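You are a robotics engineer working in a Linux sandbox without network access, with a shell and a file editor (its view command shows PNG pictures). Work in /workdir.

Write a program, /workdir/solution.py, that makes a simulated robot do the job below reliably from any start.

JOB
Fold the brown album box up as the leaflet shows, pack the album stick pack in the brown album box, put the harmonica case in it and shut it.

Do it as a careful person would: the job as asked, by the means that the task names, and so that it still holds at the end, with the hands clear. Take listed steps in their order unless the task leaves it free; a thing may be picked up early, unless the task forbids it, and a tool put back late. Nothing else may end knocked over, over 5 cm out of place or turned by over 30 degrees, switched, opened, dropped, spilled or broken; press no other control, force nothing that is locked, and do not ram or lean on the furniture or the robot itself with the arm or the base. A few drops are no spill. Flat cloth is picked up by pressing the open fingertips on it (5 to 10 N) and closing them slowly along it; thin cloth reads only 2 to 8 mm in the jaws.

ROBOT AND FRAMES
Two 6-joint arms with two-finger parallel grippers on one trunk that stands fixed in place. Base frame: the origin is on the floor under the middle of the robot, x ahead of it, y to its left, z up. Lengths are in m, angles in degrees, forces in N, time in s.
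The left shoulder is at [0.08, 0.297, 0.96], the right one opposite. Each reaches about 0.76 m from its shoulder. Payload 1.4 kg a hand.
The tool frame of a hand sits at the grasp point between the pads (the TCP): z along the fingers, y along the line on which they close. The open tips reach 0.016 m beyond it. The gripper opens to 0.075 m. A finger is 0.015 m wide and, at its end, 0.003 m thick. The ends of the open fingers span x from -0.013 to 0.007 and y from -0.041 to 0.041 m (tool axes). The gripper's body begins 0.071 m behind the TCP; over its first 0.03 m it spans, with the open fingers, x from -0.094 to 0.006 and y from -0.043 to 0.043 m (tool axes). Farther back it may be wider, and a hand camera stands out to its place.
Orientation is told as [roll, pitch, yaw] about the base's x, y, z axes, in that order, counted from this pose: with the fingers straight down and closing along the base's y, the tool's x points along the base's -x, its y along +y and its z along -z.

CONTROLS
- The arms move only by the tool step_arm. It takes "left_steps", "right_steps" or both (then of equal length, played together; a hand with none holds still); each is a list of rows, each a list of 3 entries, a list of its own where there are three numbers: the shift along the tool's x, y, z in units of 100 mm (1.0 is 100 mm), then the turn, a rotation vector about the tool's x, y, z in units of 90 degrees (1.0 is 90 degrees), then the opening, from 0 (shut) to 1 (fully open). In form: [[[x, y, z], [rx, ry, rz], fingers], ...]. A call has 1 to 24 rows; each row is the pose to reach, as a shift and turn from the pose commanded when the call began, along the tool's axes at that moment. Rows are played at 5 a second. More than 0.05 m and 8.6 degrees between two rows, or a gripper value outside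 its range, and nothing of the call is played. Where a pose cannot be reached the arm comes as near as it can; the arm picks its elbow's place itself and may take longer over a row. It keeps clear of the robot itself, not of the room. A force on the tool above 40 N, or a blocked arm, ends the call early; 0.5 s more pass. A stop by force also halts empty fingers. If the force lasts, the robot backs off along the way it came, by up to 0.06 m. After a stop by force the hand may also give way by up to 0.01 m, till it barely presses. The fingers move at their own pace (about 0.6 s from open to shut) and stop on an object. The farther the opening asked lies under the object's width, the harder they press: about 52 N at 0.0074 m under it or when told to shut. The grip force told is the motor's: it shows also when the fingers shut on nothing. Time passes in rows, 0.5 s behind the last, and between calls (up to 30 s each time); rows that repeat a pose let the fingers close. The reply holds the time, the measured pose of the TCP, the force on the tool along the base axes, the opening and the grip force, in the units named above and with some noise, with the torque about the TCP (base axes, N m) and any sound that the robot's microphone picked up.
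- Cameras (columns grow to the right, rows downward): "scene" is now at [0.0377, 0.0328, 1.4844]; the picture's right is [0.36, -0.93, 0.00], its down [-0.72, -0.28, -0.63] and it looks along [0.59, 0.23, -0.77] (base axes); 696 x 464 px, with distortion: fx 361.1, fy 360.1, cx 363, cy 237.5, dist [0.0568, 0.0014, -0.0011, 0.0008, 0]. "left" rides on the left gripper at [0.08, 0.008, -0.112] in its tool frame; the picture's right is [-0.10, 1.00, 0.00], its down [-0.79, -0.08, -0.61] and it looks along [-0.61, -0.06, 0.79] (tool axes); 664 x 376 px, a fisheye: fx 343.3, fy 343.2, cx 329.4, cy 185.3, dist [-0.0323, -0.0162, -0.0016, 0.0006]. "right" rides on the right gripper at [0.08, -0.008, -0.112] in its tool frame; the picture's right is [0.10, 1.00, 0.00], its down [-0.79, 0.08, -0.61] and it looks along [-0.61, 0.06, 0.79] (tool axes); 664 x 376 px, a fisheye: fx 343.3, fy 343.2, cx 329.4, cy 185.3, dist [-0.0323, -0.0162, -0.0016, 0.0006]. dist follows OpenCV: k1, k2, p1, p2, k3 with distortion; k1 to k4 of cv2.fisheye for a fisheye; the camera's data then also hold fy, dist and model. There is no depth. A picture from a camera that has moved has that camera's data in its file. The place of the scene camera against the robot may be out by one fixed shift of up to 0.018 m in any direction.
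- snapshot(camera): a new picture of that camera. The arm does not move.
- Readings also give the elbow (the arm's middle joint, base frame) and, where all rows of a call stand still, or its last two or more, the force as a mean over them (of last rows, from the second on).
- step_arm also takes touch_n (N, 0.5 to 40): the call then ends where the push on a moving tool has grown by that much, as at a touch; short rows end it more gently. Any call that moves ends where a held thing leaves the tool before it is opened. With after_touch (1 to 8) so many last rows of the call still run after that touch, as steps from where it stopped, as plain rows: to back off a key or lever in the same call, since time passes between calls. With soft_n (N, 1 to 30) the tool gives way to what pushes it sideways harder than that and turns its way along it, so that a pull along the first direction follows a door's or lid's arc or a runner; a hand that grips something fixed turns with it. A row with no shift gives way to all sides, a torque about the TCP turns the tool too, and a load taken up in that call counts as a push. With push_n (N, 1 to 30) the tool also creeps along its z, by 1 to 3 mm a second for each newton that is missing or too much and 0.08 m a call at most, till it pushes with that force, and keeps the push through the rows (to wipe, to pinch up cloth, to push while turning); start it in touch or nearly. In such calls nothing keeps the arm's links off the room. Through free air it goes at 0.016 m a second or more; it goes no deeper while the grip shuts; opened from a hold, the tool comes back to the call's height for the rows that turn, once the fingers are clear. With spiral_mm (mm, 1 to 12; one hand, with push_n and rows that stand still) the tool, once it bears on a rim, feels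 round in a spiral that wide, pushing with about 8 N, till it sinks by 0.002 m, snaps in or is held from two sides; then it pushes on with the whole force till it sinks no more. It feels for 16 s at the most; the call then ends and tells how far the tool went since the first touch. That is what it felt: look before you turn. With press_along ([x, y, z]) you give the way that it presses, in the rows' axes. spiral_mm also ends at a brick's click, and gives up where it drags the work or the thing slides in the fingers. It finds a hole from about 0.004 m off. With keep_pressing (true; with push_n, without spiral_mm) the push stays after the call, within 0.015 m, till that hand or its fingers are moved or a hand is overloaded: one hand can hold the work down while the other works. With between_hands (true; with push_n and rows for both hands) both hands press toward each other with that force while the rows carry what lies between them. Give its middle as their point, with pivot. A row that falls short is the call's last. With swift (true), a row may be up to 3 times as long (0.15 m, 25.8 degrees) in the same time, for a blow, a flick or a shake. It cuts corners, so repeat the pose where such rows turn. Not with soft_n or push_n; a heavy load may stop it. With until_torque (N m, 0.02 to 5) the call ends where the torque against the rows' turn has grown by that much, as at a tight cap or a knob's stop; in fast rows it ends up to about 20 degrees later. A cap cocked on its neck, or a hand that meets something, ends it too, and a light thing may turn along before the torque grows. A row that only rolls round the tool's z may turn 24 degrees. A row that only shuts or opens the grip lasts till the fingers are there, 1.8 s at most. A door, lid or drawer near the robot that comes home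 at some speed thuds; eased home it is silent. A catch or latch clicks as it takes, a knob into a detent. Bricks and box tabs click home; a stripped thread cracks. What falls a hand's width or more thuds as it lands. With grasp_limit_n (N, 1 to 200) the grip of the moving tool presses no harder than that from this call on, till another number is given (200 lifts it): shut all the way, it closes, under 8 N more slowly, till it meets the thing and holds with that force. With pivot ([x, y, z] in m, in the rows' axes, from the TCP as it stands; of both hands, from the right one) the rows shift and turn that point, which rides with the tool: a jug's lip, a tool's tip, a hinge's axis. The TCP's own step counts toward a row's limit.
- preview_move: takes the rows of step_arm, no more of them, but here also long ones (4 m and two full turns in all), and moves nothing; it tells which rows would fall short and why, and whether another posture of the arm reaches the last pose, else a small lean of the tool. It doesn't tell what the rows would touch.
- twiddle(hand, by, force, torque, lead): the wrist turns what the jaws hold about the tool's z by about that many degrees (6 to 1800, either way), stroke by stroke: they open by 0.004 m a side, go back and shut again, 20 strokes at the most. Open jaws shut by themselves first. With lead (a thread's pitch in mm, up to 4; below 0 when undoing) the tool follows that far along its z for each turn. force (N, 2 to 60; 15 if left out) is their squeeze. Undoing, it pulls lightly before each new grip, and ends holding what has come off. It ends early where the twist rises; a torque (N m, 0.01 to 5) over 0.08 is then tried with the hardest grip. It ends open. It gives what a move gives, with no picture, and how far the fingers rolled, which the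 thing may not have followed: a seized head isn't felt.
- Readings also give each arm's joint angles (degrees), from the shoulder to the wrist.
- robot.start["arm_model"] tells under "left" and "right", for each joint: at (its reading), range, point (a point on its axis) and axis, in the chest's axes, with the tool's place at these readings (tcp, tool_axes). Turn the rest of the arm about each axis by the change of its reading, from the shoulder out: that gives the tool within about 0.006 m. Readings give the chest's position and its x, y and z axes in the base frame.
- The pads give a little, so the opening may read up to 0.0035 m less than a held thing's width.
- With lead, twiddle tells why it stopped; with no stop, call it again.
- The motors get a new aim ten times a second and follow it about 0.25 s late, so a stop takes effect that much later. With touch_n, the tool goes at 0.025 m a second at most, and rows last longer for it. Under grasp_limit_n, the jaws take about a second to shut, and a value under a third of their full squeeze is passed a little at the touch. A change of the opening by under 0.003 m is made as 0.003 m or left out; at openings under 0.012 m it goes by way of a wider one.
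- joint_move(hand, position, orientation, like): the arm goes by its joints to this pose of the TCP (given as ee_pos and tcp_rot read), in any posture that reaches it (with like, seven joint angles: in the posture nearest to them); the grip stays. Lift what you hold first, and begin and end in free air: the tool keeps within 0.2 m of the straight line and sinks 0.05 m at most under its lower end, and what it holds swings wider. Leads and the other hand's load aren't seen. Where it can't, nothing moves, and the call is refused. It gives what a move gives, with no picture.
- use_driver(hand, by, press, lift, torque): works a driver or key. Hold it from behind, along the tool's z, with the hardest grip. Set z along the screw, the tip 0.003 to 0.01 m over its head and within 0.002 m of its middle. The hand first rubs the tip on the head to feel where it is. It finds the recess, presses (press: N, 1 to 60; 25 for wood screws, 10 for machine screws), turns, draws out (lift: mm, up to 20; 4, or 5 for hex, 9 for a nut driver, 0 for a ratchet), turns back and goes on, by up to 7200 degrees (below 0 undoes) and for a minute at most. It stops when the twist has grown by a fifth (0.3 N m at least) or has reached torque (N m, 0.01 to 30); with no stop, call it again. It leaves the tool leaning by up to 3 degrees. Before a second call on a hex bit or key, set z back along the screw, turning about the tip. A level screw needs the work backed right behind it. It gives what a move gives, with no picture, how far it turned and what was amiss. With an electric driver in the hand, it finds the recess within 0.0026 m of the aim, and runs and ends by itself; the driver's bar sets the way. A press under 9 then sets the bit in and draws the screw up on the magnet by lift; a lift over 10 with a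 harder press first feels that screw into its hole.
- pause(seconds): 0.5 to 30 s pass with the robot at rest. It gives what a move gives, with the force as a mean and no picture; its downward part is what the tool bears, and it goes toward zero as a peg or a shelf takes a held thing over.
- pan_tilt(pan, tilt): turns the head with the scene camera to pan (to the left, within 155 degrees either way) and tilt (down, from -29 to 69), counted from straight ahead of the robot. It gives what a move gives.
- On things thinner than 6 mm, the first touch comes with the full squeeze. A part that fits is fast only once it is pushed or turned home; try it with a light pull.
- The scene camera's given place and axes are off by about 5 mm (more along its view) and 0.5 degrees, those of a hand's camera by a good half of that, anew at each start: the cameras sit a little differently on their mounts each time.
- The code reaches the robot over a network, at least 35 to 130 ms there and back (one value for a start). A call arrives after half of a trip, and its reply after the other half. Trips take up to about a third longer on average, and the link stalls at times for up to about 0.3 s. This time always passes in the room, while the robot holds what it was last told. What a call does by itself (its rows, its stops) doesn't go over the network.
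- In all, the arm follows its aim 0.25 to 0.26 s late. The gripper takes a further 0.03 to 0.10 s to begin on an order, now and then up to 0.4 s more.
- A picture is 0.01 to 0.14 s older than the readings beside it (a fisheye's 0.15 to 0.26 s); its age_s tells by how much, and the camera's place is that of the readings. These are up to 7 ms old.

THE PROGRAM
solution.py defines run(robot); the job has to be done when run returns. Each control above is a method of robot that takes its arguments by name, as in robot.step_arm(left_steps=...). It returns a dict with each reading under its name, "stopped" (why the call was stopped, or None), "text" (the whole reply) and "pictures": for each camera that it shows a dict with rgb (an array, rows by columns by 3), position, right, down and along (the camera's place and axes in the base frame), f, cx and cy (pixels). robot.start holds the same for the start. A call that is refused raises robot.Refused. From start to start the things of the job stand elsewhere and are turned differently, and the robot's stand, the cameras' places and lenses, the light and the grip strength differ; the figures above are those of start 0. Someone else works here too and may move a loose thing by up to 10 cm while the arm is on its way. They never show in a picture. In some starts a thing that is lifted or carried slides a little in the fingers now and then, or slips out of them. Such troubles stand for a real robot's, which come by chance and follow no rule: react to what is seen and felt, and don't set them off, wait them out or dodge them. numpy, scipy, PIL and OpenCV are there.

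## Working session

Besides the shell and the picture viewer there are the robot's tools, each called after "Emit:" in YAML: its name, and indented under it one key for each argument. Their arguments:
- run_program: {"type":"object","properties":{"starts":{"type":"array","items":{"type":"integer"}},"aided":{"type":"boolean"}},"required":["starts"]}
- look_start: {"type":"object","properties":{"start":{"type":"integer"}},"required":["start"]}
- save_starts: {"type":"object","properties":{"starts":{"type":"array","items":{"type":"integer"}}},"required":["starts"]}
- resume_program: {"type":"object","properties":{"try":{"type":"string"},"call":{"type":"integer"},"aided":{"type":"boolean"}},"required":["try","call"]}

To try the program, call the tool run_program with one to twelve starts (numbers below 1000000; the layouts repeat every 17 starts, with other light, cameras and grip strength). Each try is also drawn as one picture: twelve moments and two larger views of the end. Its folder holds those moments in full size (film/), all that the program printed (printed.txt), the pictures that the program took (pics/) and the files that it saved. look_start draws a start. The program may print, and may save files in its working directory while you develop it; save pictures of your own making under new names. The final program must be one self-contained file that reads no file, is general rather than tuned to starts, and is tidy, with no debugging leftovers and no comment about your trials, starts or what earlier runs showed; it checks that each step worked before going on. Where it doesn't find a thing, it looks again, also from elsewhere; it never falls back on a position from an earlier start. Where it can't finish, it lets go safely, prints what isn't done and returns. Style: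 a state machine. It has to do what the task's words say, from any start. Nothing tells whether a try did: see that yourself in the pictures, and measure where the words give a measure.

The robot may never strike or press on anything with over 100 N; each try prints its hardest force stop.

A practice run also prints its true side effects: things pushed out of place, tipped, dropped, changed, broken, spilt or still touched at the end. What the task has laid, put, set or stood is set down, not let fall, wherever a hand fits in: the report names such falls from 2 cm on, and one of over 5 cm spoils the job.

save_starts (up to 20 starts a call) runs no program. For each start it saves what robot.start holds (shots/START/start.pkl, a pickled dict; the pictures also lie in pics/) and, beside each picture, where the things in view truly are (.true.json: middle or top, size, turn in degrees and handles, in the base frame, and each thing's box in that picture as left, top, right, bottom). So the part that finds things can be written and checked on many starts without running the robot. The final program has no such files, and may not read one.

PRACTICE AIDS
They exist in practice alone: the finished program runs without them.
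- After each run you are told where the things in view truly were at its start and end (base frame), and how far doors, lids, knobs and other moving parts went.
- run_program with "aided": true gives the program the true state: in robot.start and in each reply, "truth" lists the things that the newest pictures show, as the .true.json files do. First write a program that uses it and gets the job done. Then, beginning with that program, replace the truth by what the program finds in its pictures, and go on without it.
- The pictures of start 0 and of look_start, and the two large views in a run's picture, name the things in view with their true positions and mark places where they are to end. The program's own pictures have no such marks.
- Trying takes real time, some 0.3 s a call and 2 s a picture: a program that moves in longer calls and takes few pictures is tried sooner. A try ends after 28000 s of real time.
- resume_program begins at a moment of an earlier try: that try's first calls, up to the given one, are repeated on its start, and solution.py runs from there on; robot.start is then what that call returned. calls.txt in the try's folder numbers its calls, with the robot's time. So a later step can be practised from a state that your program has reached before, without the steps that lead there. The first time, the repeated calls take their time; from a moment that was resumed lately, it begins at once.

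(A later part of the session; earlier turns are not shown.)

Emit:
run_program:
  starts: [17,18,19,20,21,22,23,24,25,27]
  aided: true

```text
start 17: the program ran to its end; ended at 501 s after 282 calls; force stops 0; side effects: none; picture: runs/076_start17/film.png
truly, at the start (base frame, m): brown album box middle [0.436, 0.229, 0.741], turned 41.0 degrees; album stick pack middle [0.543, -0.026, 0.749], turned 178.0 degrees; brown album box inside top [0.435, 0.231, 0.743], turned 41.0 degrees; harmonica case middle [0.638, 0.041, 0.751], turned -84.0 degrees; brown album box left back ear middle [0.275, 0.23, 0.741], turned to 0.0 degrees (shut 90.0, open 0.0); brown album box back wall middle [0.366, 0.31, 0.741], turned to -0.0 degrees (shut 90.0, open 0.0); brown album box left side middle [0.344, 0.15, 0.741], turned to 0.0 degrees (shut 90.0, open 0.0); brown album box left lid wing middle [0.214, 0.316, 0.741], turned to 0.0 degrees (shut 90.0, open 0.0); brown album box lid middle [0.3, 0.386, 0.741], turned to 0.0 degrees (shut 90.0, open 0.0); brown album box left front ear middle [0.415, 0.069, 0.741], turned to -0.0 degrees (shut 90.0, open 0.0); brown album box right back ear middle [0.458, 0.388, 0.741], turned to 0.0 degrees (shut 90.0, open 0.0); brown album box front wall middle [0.505, 0.149, 0.741], turned to -0.0 degrees (shut 90.0, open 0.0); brown album box right side middle [0.527, 0.309, 0.741], turned to 0.0 degrees (shut 90.0, open 0.0); brown album box right lid wing middle [0.382, 0.461, 0.741], turned to 0.0 degrees (shut 90.0, open 0.0); brown album box lid flap middle [0.237, 0.459, 0.741], turned to 0.0 degrees (shut 90.0, open 0.0); brown album box wall top middle [0.524, 0.128, 0.741], turned to -0.0 degrees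 (shut 90.0, open 0.0)
truly, at the end (base frame, m): brown album box middle [0.444, 0.235, 0.741], turned 42.0 degrees; album stick pack middle [0.543, -0.026, 0.749], turned 178.0 degrees; brown album box inside top [0.443, 0.236, 0.743], turned 42.0 degrees; harmonica case middle [0.638, 0.041, 0.751], turned -84.0 degrees; brown album box lid flap middle [0.241, 0.462, 0.742], turned to 0.0 degrees (shut 90.0, open 0.0); brown album box lid middle [0.306, 0.39, 0.742], turned to -0.1 degrees (shut 90.0, open 0.0); brown album box right lid wing middle [0.386, 0.466, 0.742], turned to 0.3 degrees (shut 90.0, open 0.0); brown album box left lid wing middle [0.221, 0.318, 0.742], turned to 0.1 degrees (shut 90.0, open 0.0); brown album box left back ear middle [0.297, 0.246, 0.765], turned to -0.6 degrees (shut 90.0, open 0.0); brown album box back wall middle [0.373, 0.314, 0.742], turned to 0.0 degrees (shut 90.0, open 0.0); brown album box right back ear middle [0.464, 0.395, 0.742], turned to 0.1 degrees (shut 90.0, open 0.0); album box leaflet middle [0.566, 0.461, 0.873], turned -45.0 degrees; teal band t-shirt middle [0.112, 0.846, 0.776], its own corners (two of the hem, then the upper outer ends) [[0.053, 0.899, 0.745], [0.109, 0.853, 0.745], [0.077, 0.741, 0.745], [0.127, 0.939, 0.745]], the middle of its top edge [0.155, 0.77, 0.749], 21% lying open; shirt basket middle [0.103, 0.841, 0.785], turned -135.0 degrees
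truly, parts that move: brown album box left back ear turns from 90 (shut) to 0 (open) degrees: 0 at the start, -0.6 to 0.1 on the way, -0.6 at the end; brown album box back wall turns from 90 (shut) to 0 (open) degrees: -0 at the start, -0.2 to 0.2 on the way, 0 at the end; brown album box left side turns from 90 (shut) to 0 (open) degrees: 0 at the start, 0 to 134.5 on the way, 78.7 at the end; brown album box left lid wing turns from 90 (shut) to 0 (open) degrees: 0 at the start, 0 to 0.1 on the way, 0.1 at the end; brown album box lid turns from 90 (shut) to 0 (open) degrees: 0 at the start, -0.1 to 0.2 on the way, -0.1 at the end; brown album box left front ear turns from 90 (shut) to 0 (open) degrees: -0 at the start, -0.6 to -0 on the way, -0.6 at the end; brown album box right back ear turns from 90 (shut) to 0 (open) degrees: 0 at the start, -0.1 to 0.2 on the way, 0.1 at the end; brown album box front wall turns from 90 (shut) to 0 (open) degrees: -0 at the start, -0 to 0.3 on the way, 0.1 at the end
Stopped, as it did not come right in several tries. Not done: fold the sides up; turn the ears in; roll the front wall over the ears and lock it; pack the items; draw an item nearer; fold the lid's wings and flap; bring the lid over; tuck the flap in and press the lid shut; make sure that the lid stays shut.

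start 18: the program ran to its end; ended at 953 s after 436 calls; force stops 1, the hardest at 40 N; side effects: none; picture: runs/076_start18/film.png
truly, at the start (base frame, m): brown album box middle [0.481, 0.075, 0.741], turned 52.0 degrees; album stick pack middle [0.709, -0.166, 0.749], turned -33.0 degrees; brown album box inside top [0.48, 0.076, 0.743], turned 52.0 degrees; harmonica case middle [0.709, -0.038, 0.751], turned 41.0 degrees; brown album box left side middle [0.406, -0.021, 0.741], turned to 0.0 degrees (shut 90.0, open 0.0); brown album box left front ear middle [0.491, -0.087, 0.741], turned to -0.0 degrees (shut 90.0, open 0.0); brown album box left lid wing middle [0.247, 0.117, 0.741], turned to 0.0 degrees (shut 90.0, open 0.0); brown album box lid middle [0.318, 0.202, 0.741], turned to 0.0 degrees (shut 90.0, open 0.0); brown album box back wall middle [0.397, 0.14, 0.741], turned to -0.0 degrees (shut 90.0, open 0.0); brown album box left back ear middle [0.323, 0.045, 0.741], turned to 0.0 degrees (shut 90.0, open 0.0); brown album box lid flap middle [0.242, 0.262, 0.741], turned to 0.0 degrees (shut 90.0, open 0.0); brown album box right lid wing middle [0.384, 0.292, 0.741], turned to 0.0 degrees (shut 90.0, open 0.0); brown album box right back ear middle [0.472, 0.235, 0.741], turned to 0.0 degrees (shut 90.0, open 0.0); brown album box front wall middle [0.565, 0.009, 0.741], turned to -0.0 degrees (shut 90.0, open 0.0); brown album box wall top middle [0.587, -0.008, 0.741], turned to -0.0 degrees (shut 90.0, open 0.0); brown album box inner wall middle [0.608, -0.025, 0.741], turned to 0.0 degrees (shut 90.0, open 0.0)
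truly, at the end (base frame, m): brown album box middle [0.34, 0.286, 0.741], turned 4.0 degrees; album stick pack middle [0.709, -0.166, 0.749], turned -33.0 degrees; brown album box inside top [0.34, 0.288, 0.743], turned 4.0 degrees; harmonica case middle [0.709, -0.038, 0.751], turned 41.0 degrees; brown album box left lid wing middle [0.216, 0.487, 0.762], turned to 0.2 degrees (shut 90.0, open 0.0); brown album box lid flap middle [0.321, 0.586, 0.777], turned to 0.1 degrees (shut 90.0, open 0.0); brown album box lid middle [0.327, 0.491, 0.762], turned to -0.7 degrees (shut 90.0, open 0.0); brown album box left back ear middle [0.259, 0.359, 0.772], turned to 89.8 degrees (shut 90.0, open 0.0); teal band t-shirt middle [0.215, 0.744, 0.776], its own corners (two of the hem, then the upper outer ends) [[0.157, 0.799, 0.745], [0.213, 0.752, 0.745], [0.178, 0.641, 0.745], [0.233, 0.837, 0.745]], the middle of its top edge [0.256, 0.667, 0.749], 20% lying open; brown album box back wall middle [0.333, 0.392, 0.746], turned to 9.6 degrees (shut 90.0, open 0.0); shirt basket middle [0.206, 0.74, 0.785], turned -136.0 degrees; brown album box right lid wing middle [0.437, 0.501, 0.762], turned to 1.3 degrees (shut 90.0, open 0.0); brown album box left side middle [0.238, 0.279, 0.765], turned to 75.4 degrees (shut 90.0, open 0.0); brown album box right back ear middle [0.407, 0.369, 0.769], turned to 90.0 degrees (shut 90.0, open 0.0); brown album box left front ear middle [0.271, 0.199, 0.773], turned to 80.9 degrees (shut 90.0, open 0.0); brown album box right side middle [0.44, 0.292, 0.766], turned to 82.9 degrees (shut 90.0, open 0.0)
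truly, parts that move: brown album box left side turns from 90 (shut) to 0 (open) degrees: 0 at the start, 0 to 138.2 on the way, 75.4 at the end; brown album box left front ear turns from 90 (shut) to 0 (open) degrees: -0 at the start, -7.6 to 146 on the way, 80.9 at the end; brown album box left lid wing turns from 90 (shut) to 0 (open) degrees: 0 at the start, 0 to 0.3 on the way, 0.2 at the end; brown album box lid turns from 90 (shut) to 0 (open) degrees: 0 at the start, -1.2 to 4.6 on the way, -0.7 at the end; brown album box back wall turns from 90 (shut) to 0 (open) degrees: -0 at the start, -0.5 to 28.3 on the way, 9.6 at the end; brown album box left back ear turns from 90 (shut) to 0 (open) degrees: 0 at the start, -7.5 to 157 on the way, 89.8 at the end; brown album box lid flap turns from 90 (shut) to 0 (open) degrees: 0 at the start, 0 to 0.1 on the way, 0.1 at the end; brown album box right lid wing turns from 90 (shut) to 0 (open) degrees: 0 at the start, 0 to 1.5 on the way, 1.3 at the end
Stopped, as the box is not found as it should be. Not done: roll the front wall over the ears and lock it; pack the items; draw an item nearer; fold the lid's wings and flap; bring the lid over; tuck the flap in and press the lid shut; make sure that the lid stays shut.

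start 19: the program ran to its end; ended at 565 s after 264 calls; force stops 0; side effects: none; picture: runs/076_start19/film.png
truly, at the start (base frame, m): brown album box middle [0.349, 0.063, 0.741], turned 42.0 degrees; album stick pack middle [0.506, -0.15, 0.749], turned 166.0 degrees; brown album box inside top [0.348, 0.064, 0.743], turned 42.0 degrees; harmonica case middle [0.6, -0.013, 0.751], turned 167.0 degrees; brown album box left front ear middle [0.331, -0.098, 0.741], turned to -0.0 degrees (shut 90.0, open 0.0); brown album box back wall middle [0.278, 0.142, 0.741], turned to -0.0 degrees (shut 90.0, open 0.0); brown album box inner wall middle [0.457, -0.057, 0.741], turned to 0.0 degrees (shut 90.0, open 0.0); brown album box wall top middle [0.439, -0.037, 0.741], turned to -0.0 degrees (shut 90.0, open 0.0); brown album box front wall middle [0.42, -0.016, 0.741], turned to -0.0 degrees (shut 90.0, open 0.0); brown album box left side middle [0.259, -0.018, 0.741], turned to 0.0 degrees (shut 90.0, open 0.0); brown album box right back ear middle [0.368, 0.222, 0.741], turned to 0.0 degrees (shut 90.0, open 0.0); brown album box lid middle [0.21, 0.217, 0.741], turned to 0.0 degrees (shut 90.0, open 0.0); brown album box right side middle [0.439, 0.144, 0.741], turned to 0.0 degrees (shut 90.0, open 0.0); brown album box left back ear middle [0.188, 0.06, 0.741], turned to 0.0 degrees (shut 90.0, open 0.0); brown album box right lid wing middle [0.29, 0.293, 0.741], turned to 0.0 degrees (shut 90.0, open 0.0); brown album box left lid wing middle [0.126, 0.145, 0.741], turned to 0.0 degrees (shut 90.0, open 0.0)
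truly, at the end (base frame, m): brown album box middle [0.324, 0.143, 0.742], turned 36.0 degrees; album stick pack middle [0.506, -0.15, 0.749], turned 166.0 degrees; brown album box inside top [0.323, 0.144, 0.743], turned 36.0 degrees; harmonica case middle [0.6, -0.013, 0.751], turned 167.0 degrees; brown album box lid flap middle [0.147, 0.389, 0.755], turned to 0.7 degrees (shut 90.0, open 0.0); brown album box right lid wing middle [0.291, 0.378, 0.748], turned to 1.3 degrees (shut 90.0, open 0.0); brown album box lid middle [0.203, 0.311, 0.748], turned to 5.2 degrees (shut 90.0, open 0.0); album box leaflet middle [0.496, 0.389, 0.873], turned -45.0 degrees; brown album box right back ear middle [0.336, 0.248, 0.769], turned to 89.8 degrees (shut 90.0, open 0.0); brown album box left lid wing middle [0.111, 0.249, 0.748], turned to 0.3 degrees (shut 90.0, open 0.0); brown album box back wall middle [0.262, 0.229, 0.742], turned to -0.9 degrees (shut 90.0, open 0.0); brown album box left back ear middle [0.181, 0.171, 0.766], turned to 0.2 degrees (shut 90.0, open 0.0)
truly, parts that move: brown album box left front ear turns from 90 (shut) to 0 (open) degrees: -0 at the start, -13.8 to 146.9 on the way, 86.1 at the end; brown album box back wall turns from 90 (shut) to 0 (open) degrees: -0 at the start, -1.5 to 2.5 on the way, -0.9 at the end; brown album box inner wall turns from 90 (shut) to 0 (open) degrees: 0 at the start, 0 to 9.5 on the way, 1.4 at the end; brown album box wall top turns from 90 (shut) to 0 (open) degrees: -0 at the start, -0 to 10.8 on the way, 1.4 at the end; brown album box front wall turns from 90 (shut) to 0 (open) degrees: -0 at the start, -0 to 91.3 on the way, 51.3 at the end; brown album box left side turns from 90 (shut) to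 0 (open) degrees: 0 at the start, 0 to 142.7 on the way, 82.3 at the end; brown album box right back ear turns from 90 (shut) to 0 (open) degrees: 0 at the start, -12.1 to 157 on the way, 89.8 at the end; brown album box lid turns from 90 (shut) to 0 (open) degrees: 0 at the start, -0.1 to 18.6 on the way, 5.2 at the end
Stopped, as the box is not found as it should be. Not done: roll the front wall over the ears and lock it; pack the items; draw an item nearer; fold the lid's wings and flap; bring the lid over; tuck the flap in and press the lid shut; make sure that the lid stays shut.

start 20: the program ran to its end; ended at 876 s after 410 calls; force stops 0; side effects: none; picture: runs/076_start20/film.png
truly, at the start (base frame, m): brown album box middle [0.417, 0.083, 0.741], turned 57.0 degrees; album stick pack middle [0.533, -0.17, 0.749], turned -127.0 degrees; brown album box inside top [0.415, 0.084, 0.743], turned 57.0 degrees; harmonica case middle [0.644, -0.05, 0.751], turned -38.0 degrees; brown album box back wall middle [0.327, 0.14, 0.741], turned to -0.0 degrees (shut 90.0, open 0.0); brown album box lid middle [0.242, 0.194, 0.741], turned to 0.0 degrees (shut 90.0, open 0.0); brown album box left back ear middle [0.262, 0.038, 0.741], turned to 0.0 degrees (shut 90.0, open 0.0); brown album box left lid wing middle [0.18, 0.102, 0.741], turned to 0.0 degrees (shut 90.0, open 0.0); brown album box right back ear middle [0.393, 0.242, 0.741], turned to 0.0 degrees (shut 90.0, open 0.0); brown album box left side middle [0.352, -0.019, 0.741], turned to 0.0 degrees (shut 90.0, open 0.0); brown album box right lid wing middle [0.299, 0.289, 0.741], turned to 0.0 degrees (shut 90.0, open 0.0); brown album box right side middle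 [0.482, 0.185, 0.741], turned to 0.0 degrees (shut 90.0, open 0.0); brown album box lid flap middle [0.16, 0.246, 0.741], turned to 0.0 degrees (shut 90.0, open 0.0); brown album box front wall middle [0.506, 0.026, 0.741], turned to -0.0 degrees (shut 90.0, open 0.0); brown album box left front ear middle [0.442, -0.077, 0.741], turned to -0.0 degrees (shut 90.0, open 0.0); brown album box wall top middle [0.53, 0.011, 0.741], turned to -0.0 degrees (shut 90.0, open 0.0)
truly, at the end (base frame, m): brown album box middle [0.281, 0.241, 0.741], turned 21.0 degrees; album stick pack middle [0.533, -0.17, 0.749], turned -127.0 degrees; brown album box inside top [0.28, 0.243, 0.743], turned 21.0 degrees; harmonica case middle [0.645, -0.052, 0.751], turned -36.0 degrees; brown album box lid flap middle [0.171, 0.523, 0.77], turned to 0.1 degrees (shut 90.0, open 0.0); brown album box lid middle [0.206, 0.434, 0.758], turned to -1.2 degrees (shut 90.0, open 0.0); brown album box right lid wing middle [0.308, 0.477, 0.759], turned to 1.3 degrees (shut 90.0, open 0.0); brown album box left lid wing middle [0.102, 0.396, 0.758], turned to 0.3 degrees (shut 90.0, open 0.0); shirt basket middle [0.103, 0.7, 0.785], turned -135.0 degrees; brown album box right back ear middle [0.319, 0.34, 0.769], turned to 89.9 degrees (shut 90.0, open 0.0); brown album box back wall middle [0.242, 0.34, 0.745], turned to 8.3 degrees (shut 90.0, open 0.0); brown album box left back ear middle [0.184, 0.287, 0.77], turned to 91.5 degrees (shut 90.0, open 0.0); brown album box right side middle [0.373, 0.277, 0.766], turned to 83.4 degrees (shut 90.0, open 0.0); brown album box left side middle [0.187, 0.205, 0.766], turned to 80.4 degrees (shut 90.0, open 0.0)
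truly, parts that move: brown album box back wall turns from 90 (shut) to 0 (open) degrees: -0 at the start, -0.7 to 26.7 on the way, 8.3 at the end; brown album box lid turns from 90 (shut) to 0 (open) degrees: 0 at the start, -1.3 to 4 on the way, -1.2 at the end; brown album box left back ear turns from 90 (shut) to 0 (open) degrees: 0 at the start, -14 to 161.3 on the way, 91.5 at the end; brown album box left lid wing turns from 90 (shut) to 0 (open) degrees: 0 at the start, 0 to 0.3 on the way, 0.3 at the end; brown album box right back ear turns from 90 (shut) to 0 (open) degrees: 0 at the start, -12.1 to 157.5 on the way, 89.9 at the end; brown album box left side turns from 90 (shut) to 0 (open) degrees: 0 at the start, 0 to 141.3 on the way, 80.4 at the end; brown album box right lid wing turns from 90 (shut) to 0 (open) degrees: 0 at the start, -0.8 to 1.4 on the way, 1.3 at the end; brown album box right side turns from 90 (shut) to 0 (open) degrees: 0 at the start, 0 to 140.4 on the way, 83.4 at the end
Stopped, as it did not come right in several tries. Not done: roll the front wall over the ears and lock it; pack the items; draw an item nearer; fold the lid's wings and flap; bring the lid over; tuck the flap in and press the lid shut; make sure that the lid stays shut.

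start 21: the program ran to its end; ended at 1338 s after 645 calls; force stops 2, the hardest at 40 N; side effects: none; picture: runs/076_start21/film.png
truly, at the start (base frame, m): brown album box middle [0.345, 0.139, 0.741], turned 53.0 degrees; album stick pack middle [0.515, -0.06, 0.749], turned 87.0 degrees; brown album box inside top [0.344, 0.14, 0.743], turned 53.0 degrees; harmonica case middle [0.607, -0.002, 0.751], turned -37.0 degrees; brown album box back wall middle [0.26, 0.204, 0.741], turned to -0.0 degrees (shut 90.0, open 0.0); brown album box right back ear middle [0.334, 0.299, 0.741], turned to 0.0 degrees (shut 90.0, open 0.0); brown album box right side middle [0.418, 0.235, 0.741], turned to 0.0 degrees (shut 90.0, open 0.0); brown album box lid middle [0.18, 0.265, 0.741], turned to 0.0 degrees (shut 90.0, open 0.0); brown album box right lid wing middle [0.245, 0.355, 0.741], turned to 0.0 degrees (shut 90.0, open 0.0); album box leaflet middle [0.495, 0.389, 0.873], turned -45.0 degrees; brown album box left back ear middle [0.187, 0.107, 0.741], turned to 0.0 degrees (shut 90.0, open 0.0); brown album box left side middle [0.271, 0.043, 0.741], turned to 0.0 degrees (shut 90.0, open 0.0); brown album box front wall middle [0.429, 0.075, 0.741], turned to -0.0 degrees (shut 90.0, open 0.0); brown album box right front ear middle [0.504, 0.17, 0.741], turned to -0.0 degrees (shut 90.0, open 0.0); brown album box left lid wing middle [0.11, 0.179, 0.741], turned to 0.0 degrees (shut 90.0, open 0.0); brown album box lid flap middle [0.104, 0.324, 0.741], turned to 0.0 degrees (shut 90.0, open 0.0)
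truly, at the end (base frame, m): brown album box middle [0.47, -0.105, 0.741], turned 24.0 degrees; album stick pack middle [0.439, -0.124, 0.752], turned -69.0 degrees; brown album box inside top [0.469, -0.104, 0.743], turned 24.0 degrees; harmonica case middle [0.505, -0.09, 0.754], turned -65.0 degrees; album box leaflet middle [0.495, 0.389, 0.873], turned -45.0 degrees; shirt basket middle [0.032, 0.771, 0.785], turned -135.0 degrees
truly, parts that move: brown album box back wall turns from 90 (shut) to 0 (open) degrees: -0 at the start, -1 to 87.6 on the way, 87.6 at the end; brown album box right back ear turns from 90 (shut) to 0 (open) degrees: 0 at the start, -17.6 to 155.1 on the way, 89.4 at the end; brown album box right side turns from 90 (shut) to 0 (open) degrees: 0 at the start, 0 to 144 on the way, 89.7 at the end; brown album box lid turns from 90 (shut) to 0 (open) degrees: 0 at the start, -1.1 to 94.9 on the way, 94.9 at the end; brown album box right lid wing turns from 90 (shut) to 0 (open) degrees: 0 at the start, 0 to 164.2 on the way, 95.2 at the end; brown album box left back ear turns from 90 (shut) to 0 (open) degrees: 0 at the start, -16.6 to 157.9 on the way, 89.4 at the end; brown album box left side turns from 90 (shut) to 0 (open) degrees: 0 at the start, 0 to 143.6 on the way, 89.9 at the end; brown album box front wall turns from 90 (shut) to 0 (open) degrees: -0 at the start, -0 to 91 on the way, 89.4 at the end
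The box is folded, packed and shut.

start 22: the program ran to its end; ended at 782 s after 358 calls; force stops 2, the hardest at 40 N; side effects: none; picture: runs/076_start22/film.png
truly, at the start (base frame, m): brown album box middle [0.358, 0.062, 0.741], turned 52.0 degrees; album stick pack middle [0.585, -0.154, 0.749], turned 17.0 degrees; brown album box inside top [0.357, 0.063, 0.743], turned 52.0 degrees; harmonica case middle [0.633, -0.07, 0.751], turned -50.0 degrees; brown album box back wall middle [0.275, 0.128, 0.741], turned to -0.0 degrees (shut 90.0, open 0.0); brown album box right back ear middle [0.35, 0.223, 0.741], turned to 0.0 degrees (shut 90.0, open 0.0); brown album box lid middle [0.195, 0.191, 0.741], turned to 0.0 degrees (shut 90.0, open 0.0); brown album box right side middle [0.433, 0.157, 0.741], turned to 0.0 degrees (shut 90.0, open 0.0); brown album box left back ear middle [0.2, 0.033, 0.741], turned to 0.0 degrees (shut 90.0, open 0.0); brown album box right lid wing middle [0.262, 0.28, 0.741], turned to 0.0 degrees (shut 90.0, open 0.0); brown album box left side middle [0.283, -0.033, 0.741], turned to 0.0 degrees (shut 90.0, open 0.0); brown album box left lid wing middle [0.124, 0.106, 0.741], turned to 0.0 degrees (shut 90.0, open 0.0); brown album box front wall middle [0.441, -0.004, 0.741], turned to -0.0 degrees (shut 90.0, open 0.0); brown album box right front ear middle [0.517, 0.09, 0.741], turned to -0.0 degrees (shut 90.0, open 0.0); brown album box wall top middle [0.463, -0.021, 0.741], turned to -0.0 degrees (shut 90.0, open 0.0); brown album box lid flap middle [0.12, 0.251, 0.741], turned to 0.0 degrees (shut 90.0, open 0.0)
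truly, at the end (base frame, m): brown album box middle [0.302, 0.193, 0.741], turned 29.0 degrees; album stick pack middle [0.585, -0.154, 0.749], turned 17.0 degrees; brown album box inside top [0.302, 0.194, 0.743], turned 29.0 degrees; harmonica case middle [0.64, -0.07, 0.751], turned -56.0 degrees; brown album box lid flap middle [0.154, 0.456, 0.773], turned to -0.5 degrees (shut 90.0, open 0.0); brown album box right lid wing middle [0.296, 0.429, 0.76], turned to 1.0 degrees (shut 90.0, open 0.0); brown album box lid middle [0.201, 0.372, 0.76], turned to -1.3 degrees (shut 90.0, open 0.0); brown album box left lid wing middle [0.103, 0.321, 0.76], turned to 0.2 degrees (shut 90.0, open 0.0); teal band t-shirt middle [0.077, 0.74, 0.776], its own corners (two of the hem, then the upper outer ends) [[0.017, 0.793, 0.745], [0.074, 0.747, 0.745], [0.042, 0.635, 0.745], [0.092, 0.833, 0.745]], the middle of its top edge [0.12, 0.664, 0.749], 21% lying open; brown album box right back ear middle [0.325, 0.298, 0.768], turned to 85.6 degrees (shut 90.0, open 0.0); shirt basket middle [0.068, 0.735, 0.785], turned -135.0 degrees; brown album box back wall middle [0.25, 0.285, 0.745], turned to 9.1 degrees (shut 90.0, open 0.0); brown album box left back ear middle [0.201, 0.226, 0.769], turned to 88.6 degrees (shut 90.0, open 0.0); album box leaflet middle [0.531, 0.354, 0.873], turned -45.0 degrees; brown album box right side middle [0.388, 0.241, 0.766], turned to 85.1 degrees (shut 90.0, open 0.0)
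truly, parts that move: brown album box back wall turns from 90 (shut) to 0 (open) degrees: -0 at the start, -0.4 to 28.9 on the way, 9.1 at the end; brown album box right back ear turns from 90 (shut) to 0 (open) degrees: 0 at the start, -14.9 to 152.4 on the way, 85.6 at the end; brown album box lid turns from 90 (shut) to 0 (open) degrees: 0 at the start, -1.3 to 2.1 on the way, -1.3 at the end; brown album box right side turns from 90 (shut) to 0 (open) degrees: 0 at the start, 0 to 143.1 on the way, 85.1 at the end; brown album box left back ear turns from 90 (shut) to 0 (open) degrees: 0 at the start, -13.8 to 156 on the way, 88.6 at the end; brown album box right lid wing turns from 90 (shut) to 0 (open) degrees: 0 at the start, 0 to 1 on the way, 1 at the end; brown album box left side turns from 90 (shut) to 0 (open) degrees: 0 at the start, 0 to 142.6 on the way, 82.8 at the end; brown album box left lid wing turns from 90 (shut) to 0 (open) degrees: 0 at the start, 0 to 0.2 on the way, 0.2 at the end
Stopped, as it did not come right in several tries. Not done: roll the front wall over the ears and lock it; pack the items; draw an item nearer; fold the lid's wings and flap; bring the lid over; tuck the flap in and press the lid shut; make sure that the lid stays shut.

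start 23: the program ran to its end; ended at 1216 s after 568 calls; force stops 1, the hardest at 40 N; side effects: none; picture: runs/076_start23/film.png
truly, at the start (base frame, m): brown album box middle [0.461, 0.149, 0.741], turned -7.0 degrees; album stick pack middle [0.399, -0.164, 0.749], turned -86.0 degrees; brown album box inside top [0.461, 0.151, 0.743], turned -7.0 degrees; harmonica case middle [0.554, -0.102, 0.751], turned -162.0 degrees; brown album box left side middle [0.341, 0.164, 0.741], turned to 0.0 degrees (shut 90.0, open 0.0); brown album box left back ear middle [0.353, 0.269, 0.741], turned to 0.0 degrees (shut 90.0, open 0.0); brown album box left front ear middle [0.328, 0.057, 0.741], turned to -0.0 degrees (shut 90.0, open 0.0); brown album box back wall middle [0.474, 0.255, 0.741], turned to -0.0 degrees (shut 90.0, open 0.0); brown album box front wall middle [0.448, 0.044, 0.741], turned to -0.0 degrees (shut 90.0, open 0.0); brown album box wall top middle [0.445, 0.016, 0.741], turned to -0.0 degrees (shut 90.0, open 0.0); brown album box left lid wing middle [0.376, 0.371, 0.741], turned to 0.0 degrees (shut 90.0, open 0.0); brown album box inner wall middle [0.441, -0.011, 0.741], turned to 0.0 degrees (shut 90.0, open 0.0); brown album box lid middle [0.486, 0.355, 0.741], turned to 0.0 degrees (shut 90.0, open 0.0); brown album box right side middle [0.581, 0.135, 0.741], turned to 0.0 degrees (shut 90.0, open 0.0); brown album box right back ear middle [0.594, 0.24, 0.741], turned to 0.0 degrees (shut 90.0, open 0.0); brown album box right front ear middle [0.568, 0.028, 0.741], turned to -0.0 degrees (shut 90.0, open 0.0)
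truly, at the end (base frame, m): brown album box middle [0.424, 0.032, 0.742], turned -15.0 degrees; album stick pack middle [0.399, -0.164, 0.749], turned -86.0 degrees; brown album box inside top [0.424, 0.034, 0.743], turned -15.0 degrees; harmonica case middle [0.554, -0.102, 0.751], turned -162.0 degrees; brown album box left lid wing middle [0.372, 0.263, 0.754], turned to 0.3 degrees (shut 90.0, open 0.0); brown album box lid flap middle [0.504, 0.323, 0.769], turned to 0.0 degrees (shut 90.0, open 0.0)
truly, parts that move: brown album box left side turns from 90 (shut) to 0 (open) degrees: 0 at the start, 0 to 136.4 on the way, 38.4 at the end; brown album box left back ear turns from 90 (shut) to 0 (open) degrees: 0 at the start, -4.8 to 151.4 on the way, 33.5 at the end; brown album box left front ear turns from 90 (shut) to 0 (open) degrees: -0 at the start, -4.8 to 146.4 on the way, 72.3 at the end; brown album box back wall turns from 90 (shut) to 0 (open) degrees: -0 at the start, -1.8 to 3.8 on the way, -0.1 at the end; brown album box front wall turns from 90 (shut) to 0 (open) degrees: -0 at the start, -0 to 91.3 on the way, 17.2 at the end; brown album box wall top turns from 90 (shut) to 0 (open) degrees: -0 at the start, -0.1 to 96.5 on the way, 52.8 at the end; brown album box left lid wing turns from 90 (shut) to 0 (open) degrees: 0 at the start, 0 to 0.4 on the way, 0.3 at the end; brown album box inner wall turns from 90 (shut) to 0 (open) degrees: 0 at the start, 0 to 105.6 on the way, 59.2 at the end
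Stopped, as it did not come right in several tries. Not done: roll the front wall over the ears and lock it; pack the items; draw an item nearer; fold the lid's wings and flap; bring the lid over; tuck the flap in and press the lid shut; make sure that the lid stays shut.

start 24: the program ran to its end; ended at 819 s after 377 calls; force stops 0; side effects: merch box is still touched; merch box front is still touched; merch box left side is still touched; merch box left front ear is still touched; merch box left back ear is still touched; merch box inner is still touched; picture: runs/076_start24/film.png
truly, at the start (base frame, m): brown album box middle [0.431, 0.163, 0.741], turned 17.0 degrees; album stick pack middle [0.396, -0.156, 0.749], turned 145.0 degrees; brown album box inside top [0.43, 0.165, 0.743], turned 17.0 degrees; harmonica case middle [0.489, -0.124, 0.751], turned 87.0 degrees; brown album box left side middle [0.315, 0.128, 0.741], turned to 0.0 degrees (shut 90.0, open 0.0); brown album box back wall middle [0.4, 0.265, 0.741], turned to -0.0 degrees (shut 90.0, open 0.0); brown album box left back ear middle [0.284, 0.229, 0.741], turned to 0.0 degrees (shut 90.0, open 0.0); brown album box front wall middle [0.462, 0.061, 0.741], turned to -0.0 degrees (shut 90.0, open 0.0); brown album box left front ear middle [0.346, 0.025, 0.741], turned to -0.0 degrees (shut 90.0, open 0.0); brown album box right side middle [0.547, 0.198, 0.741], turned to 0.0 degrees (shut 90.0, open 0.0); brown album box wall top middle [0.47, 0.035, 0.741], turned to -0.0 degrees (shut 90.0, open 0.0); brown album box lid middle [0.371, 0.362, 0.741], turned to -0.0 degrees (shut 90.0, open 0.0); brown album box right back ear middle [0.516, 0.3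, 0.741], turned to 0.0 degrees (shut 90.0, open 0.0); brown album box left lid wing middle [0.264, 0.332, 0.741], turned to 0.0 degrees (shut 90.0, open 0.0); brown album box inner wall middle [0.478, 0.009, 0.741], turned to -0.0 degrees (shut 90.0, open 0.0); brown album box right front ear middle [0.578, 0.096, 0.741], turned to -0.0 degrees (shut 90.0, open 0.0)
truly, at the end (base frame, m): brown album box middle [0.427, 0.188, 0.741], turned -15.0 degrees; album stick pack middle [0.396, -0.156, 0.749], turned 145.0 degrees; brown album box inside top [0.428, 0.19, 0.743], turned -15.0 degrees; harmonica case middle [0.489, -0.124, 0.751], turned 87.0 degrees; brown album box left back ear middle [0.365, 0.313, 0.766], turned to 9.9 degrees (shut 90.0, open 0.0); brown album box left front ear middle [0.341, 0.129, 0.767], turned to 89.3 degrees (shut 90.0, open 0.0); brown album box wall top middle [0.406, 0.106, 0.794], turned to 7.4 degrees (shut 90.0, open 0.0); brown album box front wall middle [0.406, 0.107, 0.766], turned to 86.3 degrees (shut 90.0, open 0.0); brown album box inner wall middle [0.406, 0.107, 0.821], turned to -3.1 degrees (shut 90.0, open 0.0); brown album box left side middle [0.333, 0.213, 0.766], turned to 87.9 degrees (shut 90.0, open 0.0); brown album box back wall middle [0.454, 0.291, 0.741], turned to 0.0 degrees (shut 90.0, open 0.0); brown album box right front ear middle [0.477, 0.093, 0.771], turned to 88.8 degrees (shut 90.0, open 0.0); brown album box left lid wing middle [0.374, 0.419, 0.755], turned to 0.4 degrees (shut 90.0, open 0.0); brown album box lid middle [0.48, 0.387, 0.754], turned to 9.6 degrees (shut 90.0, open 0.0); brown album box right back ear middle [0.519, 0.246, 0.77], turned to 87.5 degrees (shut 90.0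, open 0.0); brown album box right side middle [0.525, 0.162, 0.766], turned to 80.1 degrees (shut 90.0, open 0.0)
truly, parts that move: brown album box left side turns from 90 (shut) to 0 (open) degrees: 0 at the start, 0 to 136.2 on the way, 87.9 at the end; brown album box back wall turns from 90 (shut) to 0 (open) degrees: -0 at the start, -0.8 to 2.3 on the way, 0 at the end; brown album box left back ear turns from 90 (shut) to 0 (open) degrees: 0 at the start, -4.7 to 153 on the way, 9.9 at the end; brown album box front wall turns from 90 (shut) to 0 (open) degrees: -0 at the start, -0 to 91.3 on the way, 86.3 at the end; brown album box left front ear turns from 90 (shut) to 0 (open) degrees: -0 at the start, -4.7 to 145.6 on the way, 89.3 at the end; brown album box right side turns from 90 (shut) to 0 (open) degrees: 0 at the start, 0 to 136 on the way, 80.1 at the end; brown album box wall top turns from 90 (shut) to 0 (open) degrees: -0 at the start, -0.1 to 42.1 on the way, 7.4 at the end; brown album box lid turns from 90 (shut) to 0 (open) degrees: -0 at the start, -0.4 to 28.1 on the way, 9.6 at the end

start 25: the program ran to its end; ended at 543 s after 247 calls; force stops 0; side effects: none; picture: runs/076_start25/film.png
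truly, at the start (base frame, m): brown album box middle [0.33, 0.163, 0.741], turned 22.0 degrees; album stick pack middle [0.495, -0.068, 0.749], turned -80.0 degrees; brown album box inside top [0.329, 0.164, 0.743], turned 22.0 degrees; harmonica case middle [0.593, 0.068, 0.751], turned -25.0 degrees; brown album box back wall middle [0.291, 0.262, 0.741], turned to -0.0 degrees (shut 90.0, open 0.0); brown album box lid middle [0.253, 0.355, 0.741], turned to 0.0 degrees (shut 90.0, open 0.0); brown album box right back ear middle [0.403, 0.305, 0.741], turned to 0.0 degrees (shut 90.0, open 0.0); brown album box left back ear middle [0.178, 0.217, 0.741], turned to 0.0 degrees (shut 90.0, open 0.0); brown album box right lid wing middle [0.355, 0.399, 0.741], turned to 0.0 degrees (shut 90.0, open 0.0); brown album box left lid wing middle [0.149, 0.318, 0.741], turned to 0.0 degrees (shut 90.0, open 0.0); brown album box right side middle [0.442, 0.207, 0.741], turned to 0.0 degrees (shut 90.0, open 0.0); brown album box left side middle [0.217, 0.118, 0.741], turned to 0.0 degrees (shut 90.0, open 0.0); brown album box lid flap middle [0.218, 0.445, 0.741], turned to 0.0 degrees (shut 90.0, open 0.0); album box leaflet middle [0.53, 0.424, 0.873], turned -45.0 degrees; brown album box front wall middle [0.369, 0.064, 0.741], turned to -0.0 degrees (shut 90.0, open 0.0); brown album box wall top middle [0.379, 0.038, 0.741], turned to -0.0 degrees (shut 90.0, open 0.0)
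truly, at the end (base frame, m): brown album box middle [0.335, 0.25, 0.742], turned 27.0 degrees; album stick pack middle [0.495, -0.068, 0.749], turned -80.0 degrees; brown album box inside top [0.335, 0.251, 0.743], turned 27.0 degrees; harmonica case middle [0.615, 0.072, 0.751], turned -37.0 degrees; brown album box lid flap middle [0.197, 0.52, 0.745], turned to 1.0 degrees (shut 90.0, open 0.0); brown album box lid middle [0.241, 0.434, 0.743], turned to 2.2 degrees (shut 90.0, open 0.0); brown album box right lid wing middle [0.338, 0.487, 0.743], turned to -0.4 degrees (shut 90.0, open 0.0); brown album box left lid wing middle [0.141, 0.387, 0.743], turned to 0.2 degrees (shut 90.0, open 0.0); brown album box left back ear middle [0.197, 0.298, 0.767], turned to -1.0 degrees (shut 90.0, open 0.0); brown album box right back ear middle [0.364, 0.352, 0.77], turned to 89.8 degrees (shut 90.0, open 0.0); brown album box back wall middle [0.287, 0.344, 0.742], turned to -1.4 degrees (shut 90.0, open 0.0); album box leaflet middle [0.549, 0.434, 0.873], turned -50.0 degrees; brown album box right side middle [0.424, 0.295, 0.766], turned to 82.8 degrees (shut 90.0, open 0.0); brown album box left side middle [0.246, 0.204, 0.766], turned to 80.2 degrees (shut 90.0, open 0.0)
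truly, parts that move: brown album box back wall turns from 90 (shut) to 0 (open) degrees: -0 at the start, -3.2 to 3.1 on the way, -1.4 at the end; brown album box lid turns from 90 (shut) to 0 (open) degrees: 0 at the start, -0.1 to 17.9 on the way, 2.2 at the end; brown album box right back ear turns from 90 (shut) to 0 (open) degrees: 0 at the start, -7 to 156.4 on the way, 89.8 at the end; brown album box left back ear turns from 90 (shut) to 0 (open) degrees: 0 at the start, -8.2 to 0.3 on the way, -1 at the end; brown album box right lid wing turns from 90 (shut) to 0 (open) degrees: 0 at the start, -0.4 to 1.1 on the way, -0.4 at the end; brown album box left lid wing turns from 90 (shut) to 0 (open) degrees: 0 at the start, 0 to 0.2 on the way, 0.2 at the end; brown album box right side turns from 90 (shut) to 0 (open) degrees: 0 at the start, 0 to 139.4 on the way, 82.8 at the end; brown album box left side turns from 90 (shut) to 0 (open) degrees: 0 at the start, 0 to 140 on the way, 80.2 at the end
Stopped, as the box is not found as it should be. Not done: roll the front wall over the ears and lock it; pack the items; draw an item nearer; fold the lid's wings and flap; bring the lid over; tuck the flap in and press the lid shut; make sure that the lid stays shut.

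start 27: the program ran to its end; ended at 692 s after 308 calls; force stops 0; side effects: none; picture: runs/076_start27/film.png
truly, at the start (base frame, m): brown album box middle [0.396, 0.147, 0.741], turned 2.0 degrees; album stick pack middle [0.41, -0.117, 0.749], turned -62.0 degrees; brown album box inside top [0.396, 0.149, 0.743], turned 2.0 degrees; harmonica case middle [0.539, -0.065, 0.751], turned 98.0 degrees; brown album box left back ear middle [0.272, 0.249, 0.741], turned to 0.0 degrees (shut 90.0, open 0.0); brown album box back wall middle [0.393, 0.253, 0.741], turned to -0.0 degrees (shut 90.0, open 0.0); brown album box left side middle [0.275, 0.144, 0.741], turned to 0.0 degrees (shut 90.0, open 0.0); brown album box left lid wing middle [0.279, 0.354, 0.741], turned to 0.0 degrees (shut 90.0, open 0.0); brown album box lid middle [0.39, 0.354, 0.741], turned to 0.0 degrees (shut 90.0, open 0.0); brown album box right back ear middle [0.514, 0.256, 0.741], turned to 0.0 degrees (shut 90.0, open 0.0); brown album box left front ear middle [0.278, 0.036, 0.741], turned to -0.0 degrees (shut 90.0, open 0.0); brown album box front wall middle [0.399, 0.041, 0.741], turned to -0.0 degrees (shut 90.0, open 0.0); brown album box right side middle [0.517, 0.15, 0.741], turned to 0.0 degrees (shut 90.0, open 0.0); brown album box right lid wing middle [0.501, 0.36, 0.741], turned to 0.0 degrees (shut 90.0, open 0.0); brown album box wall top middle [0.4, 0.013, 0.741], turned to -0.0 degrees (shut 90.0, open 0.0); brown album box lid flap middle [0.388, 0.451, 0.741], turned to 0.0 degrees (shut 90.0, open 0.0)
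truly, at the end (base frame, m): brown album box middle [0.374, 0.2, 0.741], turned 26.0 degrees; album stick pack middle [0.41, -0.117, 0.749], turned -62.0 degrees; brown album box inside top [0.373, 0.201, 0.743], turned 26.0 degrees; harmonica case middle [0.539, -0.065, 0.751], turned 98.0 degrees; brown album box lid flap middle [0.243, 0.472, 0.769], turned to 0.0 degrees (shut 90.0, open 0.0); brown album box lid middle [0.285, 0.386, 0.757], turned to -1.2 degrees (shut 90.0, open 0.0); brown album box left lid wing middle [0.183, 0.34, 0.758], turned to 0.2 degrees (shut 90.0, open 0.0); brown album box right lid wing middle [0.383, 0.436, 0.758], turned to 1.4 degrees (shut 90.0, open 0.0); brown album box back wall middle [0.328, 0.295, 0.745], turned to 8.0 degrees (shut 90.0, open 0.0); brown album box left back ear middle [0.275, 0.241, 0.769], turned to 86.3 degrees (shut 90.0, open 0.0); brown album box right back ear middle [0.405, 0.302, 0.769], turned to 87.7 degrees (shut 90.0, open 0.0); desk mat middle [0.194, -0.844, 0.751], turned 180.0 degrees
truly, parts that move: brown album box left back ear turns from 90 (shut) to 0 (open) degrees: 0 at the start, -9.2 to 152.7 on the way, 86.3 at the end; brown album box back wall turns from 90 (shut) to 0 (open) degrees: -0 at the start, -0.3 to 26.9 on the way, 8 at the end; brown album box left side turns from 90 (shut) to 0 (open) degrees: 0 at the start, 0 to 140.4 on the way, 83.9 at the end; brown album box left lid wing turns from 90 (shut) to 0 (open) degrees: 0 at the start, 0 to 0.2 on the way, 0.2 at the end; brown album box lid turns from 90 (shut) to 0 (open) degrees: 0 at the start, -1.2 to 2.8 on the way, -1.2 at the end; brown album box right back ear turns from 90 (shut) to 0 (open) degrees: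 0 at the start, -7.8 to 155.6 on the way, 87.7 at the end; brown album box left front ear turns from 90 (shut) to 0 (open) degrees: -0 at the start, -9 to 147.4 on the way, 86.6 at the end; brown album box front wall turns from 90 (shut) to 0 (open) degrees: -0 at the start, -0 to 91.4 on the way, 51.3 at the end
Stopped, as the box is not found as it should be. Not done: roll the front wall over the ears and lock it; pack the items; draw an item nearer; fold the lid's wings and flap; bring the lid over; tuck the flap in and press the lid shut; make sure that the lid stays shut.
```

```bash
cd /workdir/runs; for s in 27 19; do echo "--- $s"; sed -n '/== front 0/,$p' 076_start$s/log.txt | grep -v "travel" | sed -n '1,200p' | awk '/hold|raise_wall/{f=1} f' | cut -c1-150 | head -48; done
```

```text
--- 27
226 raise_wall L (99,51,53) w2 g55 back=27 lid=3 box(373,210,26,t30)
227 raise_wall R B(79,102) A(79,102) th-35 w0 g42
228 raise_wall R B(51,129) A(51,129) th-34 w0 g43 front=8 inner=3 top=4 box(373,212,26,t30)
229 raise_wall R B(20,152) A(20,152) th-28 w0 g43 front=22 inner=8 top=9 box(372,216,24,t30)
230 raise_wall R B(-1,165) A(-1,165) th-18 w0 g42 front=37 feR=88 sR=92 wR=2 box(372,217,24,t30)
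231 raise_wall L (101,34,28) w2 g55 R B(16,84) A(16,84) th-19 w0 g42 back=9 front=70 lid=-0 box(377,207,24,t2)
232 raise_wall L (101,33,27) w2 g55 inner=6 top=7
233 roll R B(1,81) A(1,81) th-15 w0 g42 front=84 feL=88 sR=89 box(377,206,24)
234 roll R B(-8,80) A(-8,80) th-15 w0 g42 front=91 feL=91 feR=90 top=8
235 roll R B(-10,80) A(-10,80) th-13 w0 g42
236 roll R B(-10,80) A(-10,80) th-13 w0 g42
237 roll R B(-14,80) A(-14,80) th-14 w0 g42 box(377,210,22)
238 roll R B(-16,80) A(-16,80) th-14 w0 g42 box(377,212,21)
239 roll R B(-20,79) A(-12,77) th-14 w8 box(377,215,20)
240 roll R B(-20,79) A(-12,77) th-14 w8
241 roll R B(-20,80) A(-12,78) th-14 w8
242 roll R B(-20,79) A(-12,78) th-14 w8
243 roll R B(-27,79) A(39,63) th-14 w68 box(377,219,18)
244 roll R B(-25,77) A(33,42) th-31 w68
245 roll R B(-20,59) A(21,36) th-29 w47 feL=97 feR=106
246 roll R B(-19,54) A(25,39) th-18 w47 feR=111 inner=2 top=7
247 roll R B(-17,39) A(29,32) th-8 w47 inner=4
248 roll R B(-11,21) A(27,19) th-4 w38 feL=94 feR=101
249 roll R B(-1,10) A(33,11) th1 w34 feR=99
250 roll R B(5,3) A(36,6) th4 w31
251 roll R B(7,-2) A(34,1) th5 w27 box(377,217,19)
252 clamp R B(9,-1) A(27,-0) th4 w19 feL=92 feR=97
253 clamp R B(17,-2) A(17,-2) th3 w0 g43
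254 leave L (109,35,21) w28 front=58 feL=87 feR=87 inner=2 sR=83 top=2 box(356,267,12,t3)
255 leave L (108,36,79) w28
257 lock L (73,-73,60) w0 g39
258 lock L (67,-71,4) w0 g38
259 lock R B(-3,-2) A(6,-1) th2 w10 front=53 box(355,272,13)
260 lock R B(-3,-1) A(10,-1) th2 w12
261 lock R B(-1,-1) A(-1,-1) th1 w0 g38
262 lock L (68,-72,1) w0 g37
263 lock R B(-3,-2) A(7,-1) th2 w10
264 lock R B(-1,-2) A(12,-1) th2 w13
265 lock R B(0,-2) A(0,-2) th1 w0 g42
266 lock L (68,-71,0) w0 g39
267 lock R B(-4,-1) A(6,-1) th1 w10 box(354,274,13)
268 lock R B(-3,-1) A(10,-1) th1 w13
269 lock R B(1,-2) A(1,-2) th1 w0 g43
270 lock L (68,-71,0) w0 g38
271 lock R B(1,-1) A(11,-1) th1 w10
272 lock R B(-1,-2) A(12,-1) th2 w13
273 lock R B(2,-1) A(2,-1) th1 w0 g43
274 lock L (77,-71,110) w0 g38 box(353,276,13)
--- 19
182 raise_wall L (96,53,63) w2 g57 back=2 lid=19 box(316,98,30,t21)
183 raise_wall R B(90,91) A(90,91) th-35 w0 g44
184 raise_wall R B(61,124) A(61,124) th-33 w0 g44 front=9 inner=4 top=5 box(316,102,30,t21)
185 raise_wall R B(24,153) A(24,153) th-28 w0 g44 front=30 feR=85 inner=10 top=11 box(314,104,29,t21)
186 raise_wall R B(1,166) A(1,166) th-18 w0 g44 front=45 feR=88 top=9 box(314,104,29,t21)
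187 raise_wall L (99,38,30) w2 g57 R B(14,86) A(14,86) th-19 w0 g44 back=-2 front=69 inner=7 lid=5 box(319,95,28)
188 raise_wall L (99,37,28) w2 g57 top=7 box(320,93,29)
189 roll R B(0,84) A(0,84) th-15 w0 g44 front=85 feL=89
190 roll R B(-8,83) A(-8,83) th-15 w0 g44 front=90 feL=91 feR=90
191 roll R B(-8,81) A(-8,81) th-13 w0 g44
192 roll R B(-9,81) A(-9,81) th-13 w0 g44
193 roll R B(-13,81) A(-13,81) th-13 w0 g44 box(320,97,26)
194 roll R B(-15,81) A(-15,81) th-14 w0 g44 box(320,99,26)
195 roll R B(-17,78) A(-8,76) th-13 w10 box(320,102,24)
196 roll R B(-18,78) A(-8,76) th-13 w10
197 roll R B(-18,78) A(-9,76) th-13 w9
198 roll R B(-18,78) A(-9,76) th-13 w9
199 roll R B(-17,74) A(49,60) th-12 w68
200 roll R B(-18,73) A(41,39) th-30 w68
201 roll R B(-17,66) A(23,43) th-29 w46 feL=98 feR=108 inner=3 top=9
202 roll R B(-13,44) A(34,32) th-15 w48 feR=111 inner=1 sL=82 top=1
203 roll R B(-13,35) A(32,29) th-8 w45 inner=6 top=7
204 roll R B(-10,34) A(31,31) th-4 w41 feL=91 feR=92
205 roll R B(-2,20) A(30,21) th1 w32
206 roll R B(5,11) A(34,13) th4 w30 box(320,104,23)
207 roll R B(7,2) A(33,4) th4 w26
208 clamp R B(7,-1) A(25,0) th3 w18 feR=94
209 clamp R B(17,-1) A(17,-1) th3 w0 g44
210 leave L (104,39,24) w28 front=60 feL=86 feR=86 inner=2 sR=84 top=2 box(287,153,22)
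211 leave L (106,38,81) w28
213 lock L (75,-73,59) w0 g43
214 lock L (72,-68,5) w0 g44
215 lock R B(-15,-1) A(-5,-1) th-1 w10 front=55 box(284,160,23)
216 lock R B(-18,-1) A(-4,-1) th-1 w13
217 lock R B(-6,-1) A(-6,-1) th-1 w0 g43 front=53
218 lock L (71,-67,0) w0 g43
219 lock R B(-11,-1) A(-1,-2) th-1 w10
220 lock R B(-11,-1) A(2,-1) th-0 w13
221 lock R B(-4,-2) A(-4,-2) th-0 w0 g44
222 lock L (71,-67,0) w0 g44
223 lock R B(-9,-2) A(1,-2) th-1 w10
224 lock R B(-10,-1) A(2,-1) th-0 w13
225 lock R B(-3,-1) A(-3,-1) th0 w0 g44
226 lock L (71,-67,0) w0 g44
227 lock R B(-6,-1) A(3,-1) th0 w10
228 lock R B(-8,-1) A(5,-1) th0 w13
229 lock R B(-2,-2) A(-2,-2) th0 w0 g44
230 lock L (74,-73,110) w0 g44
```

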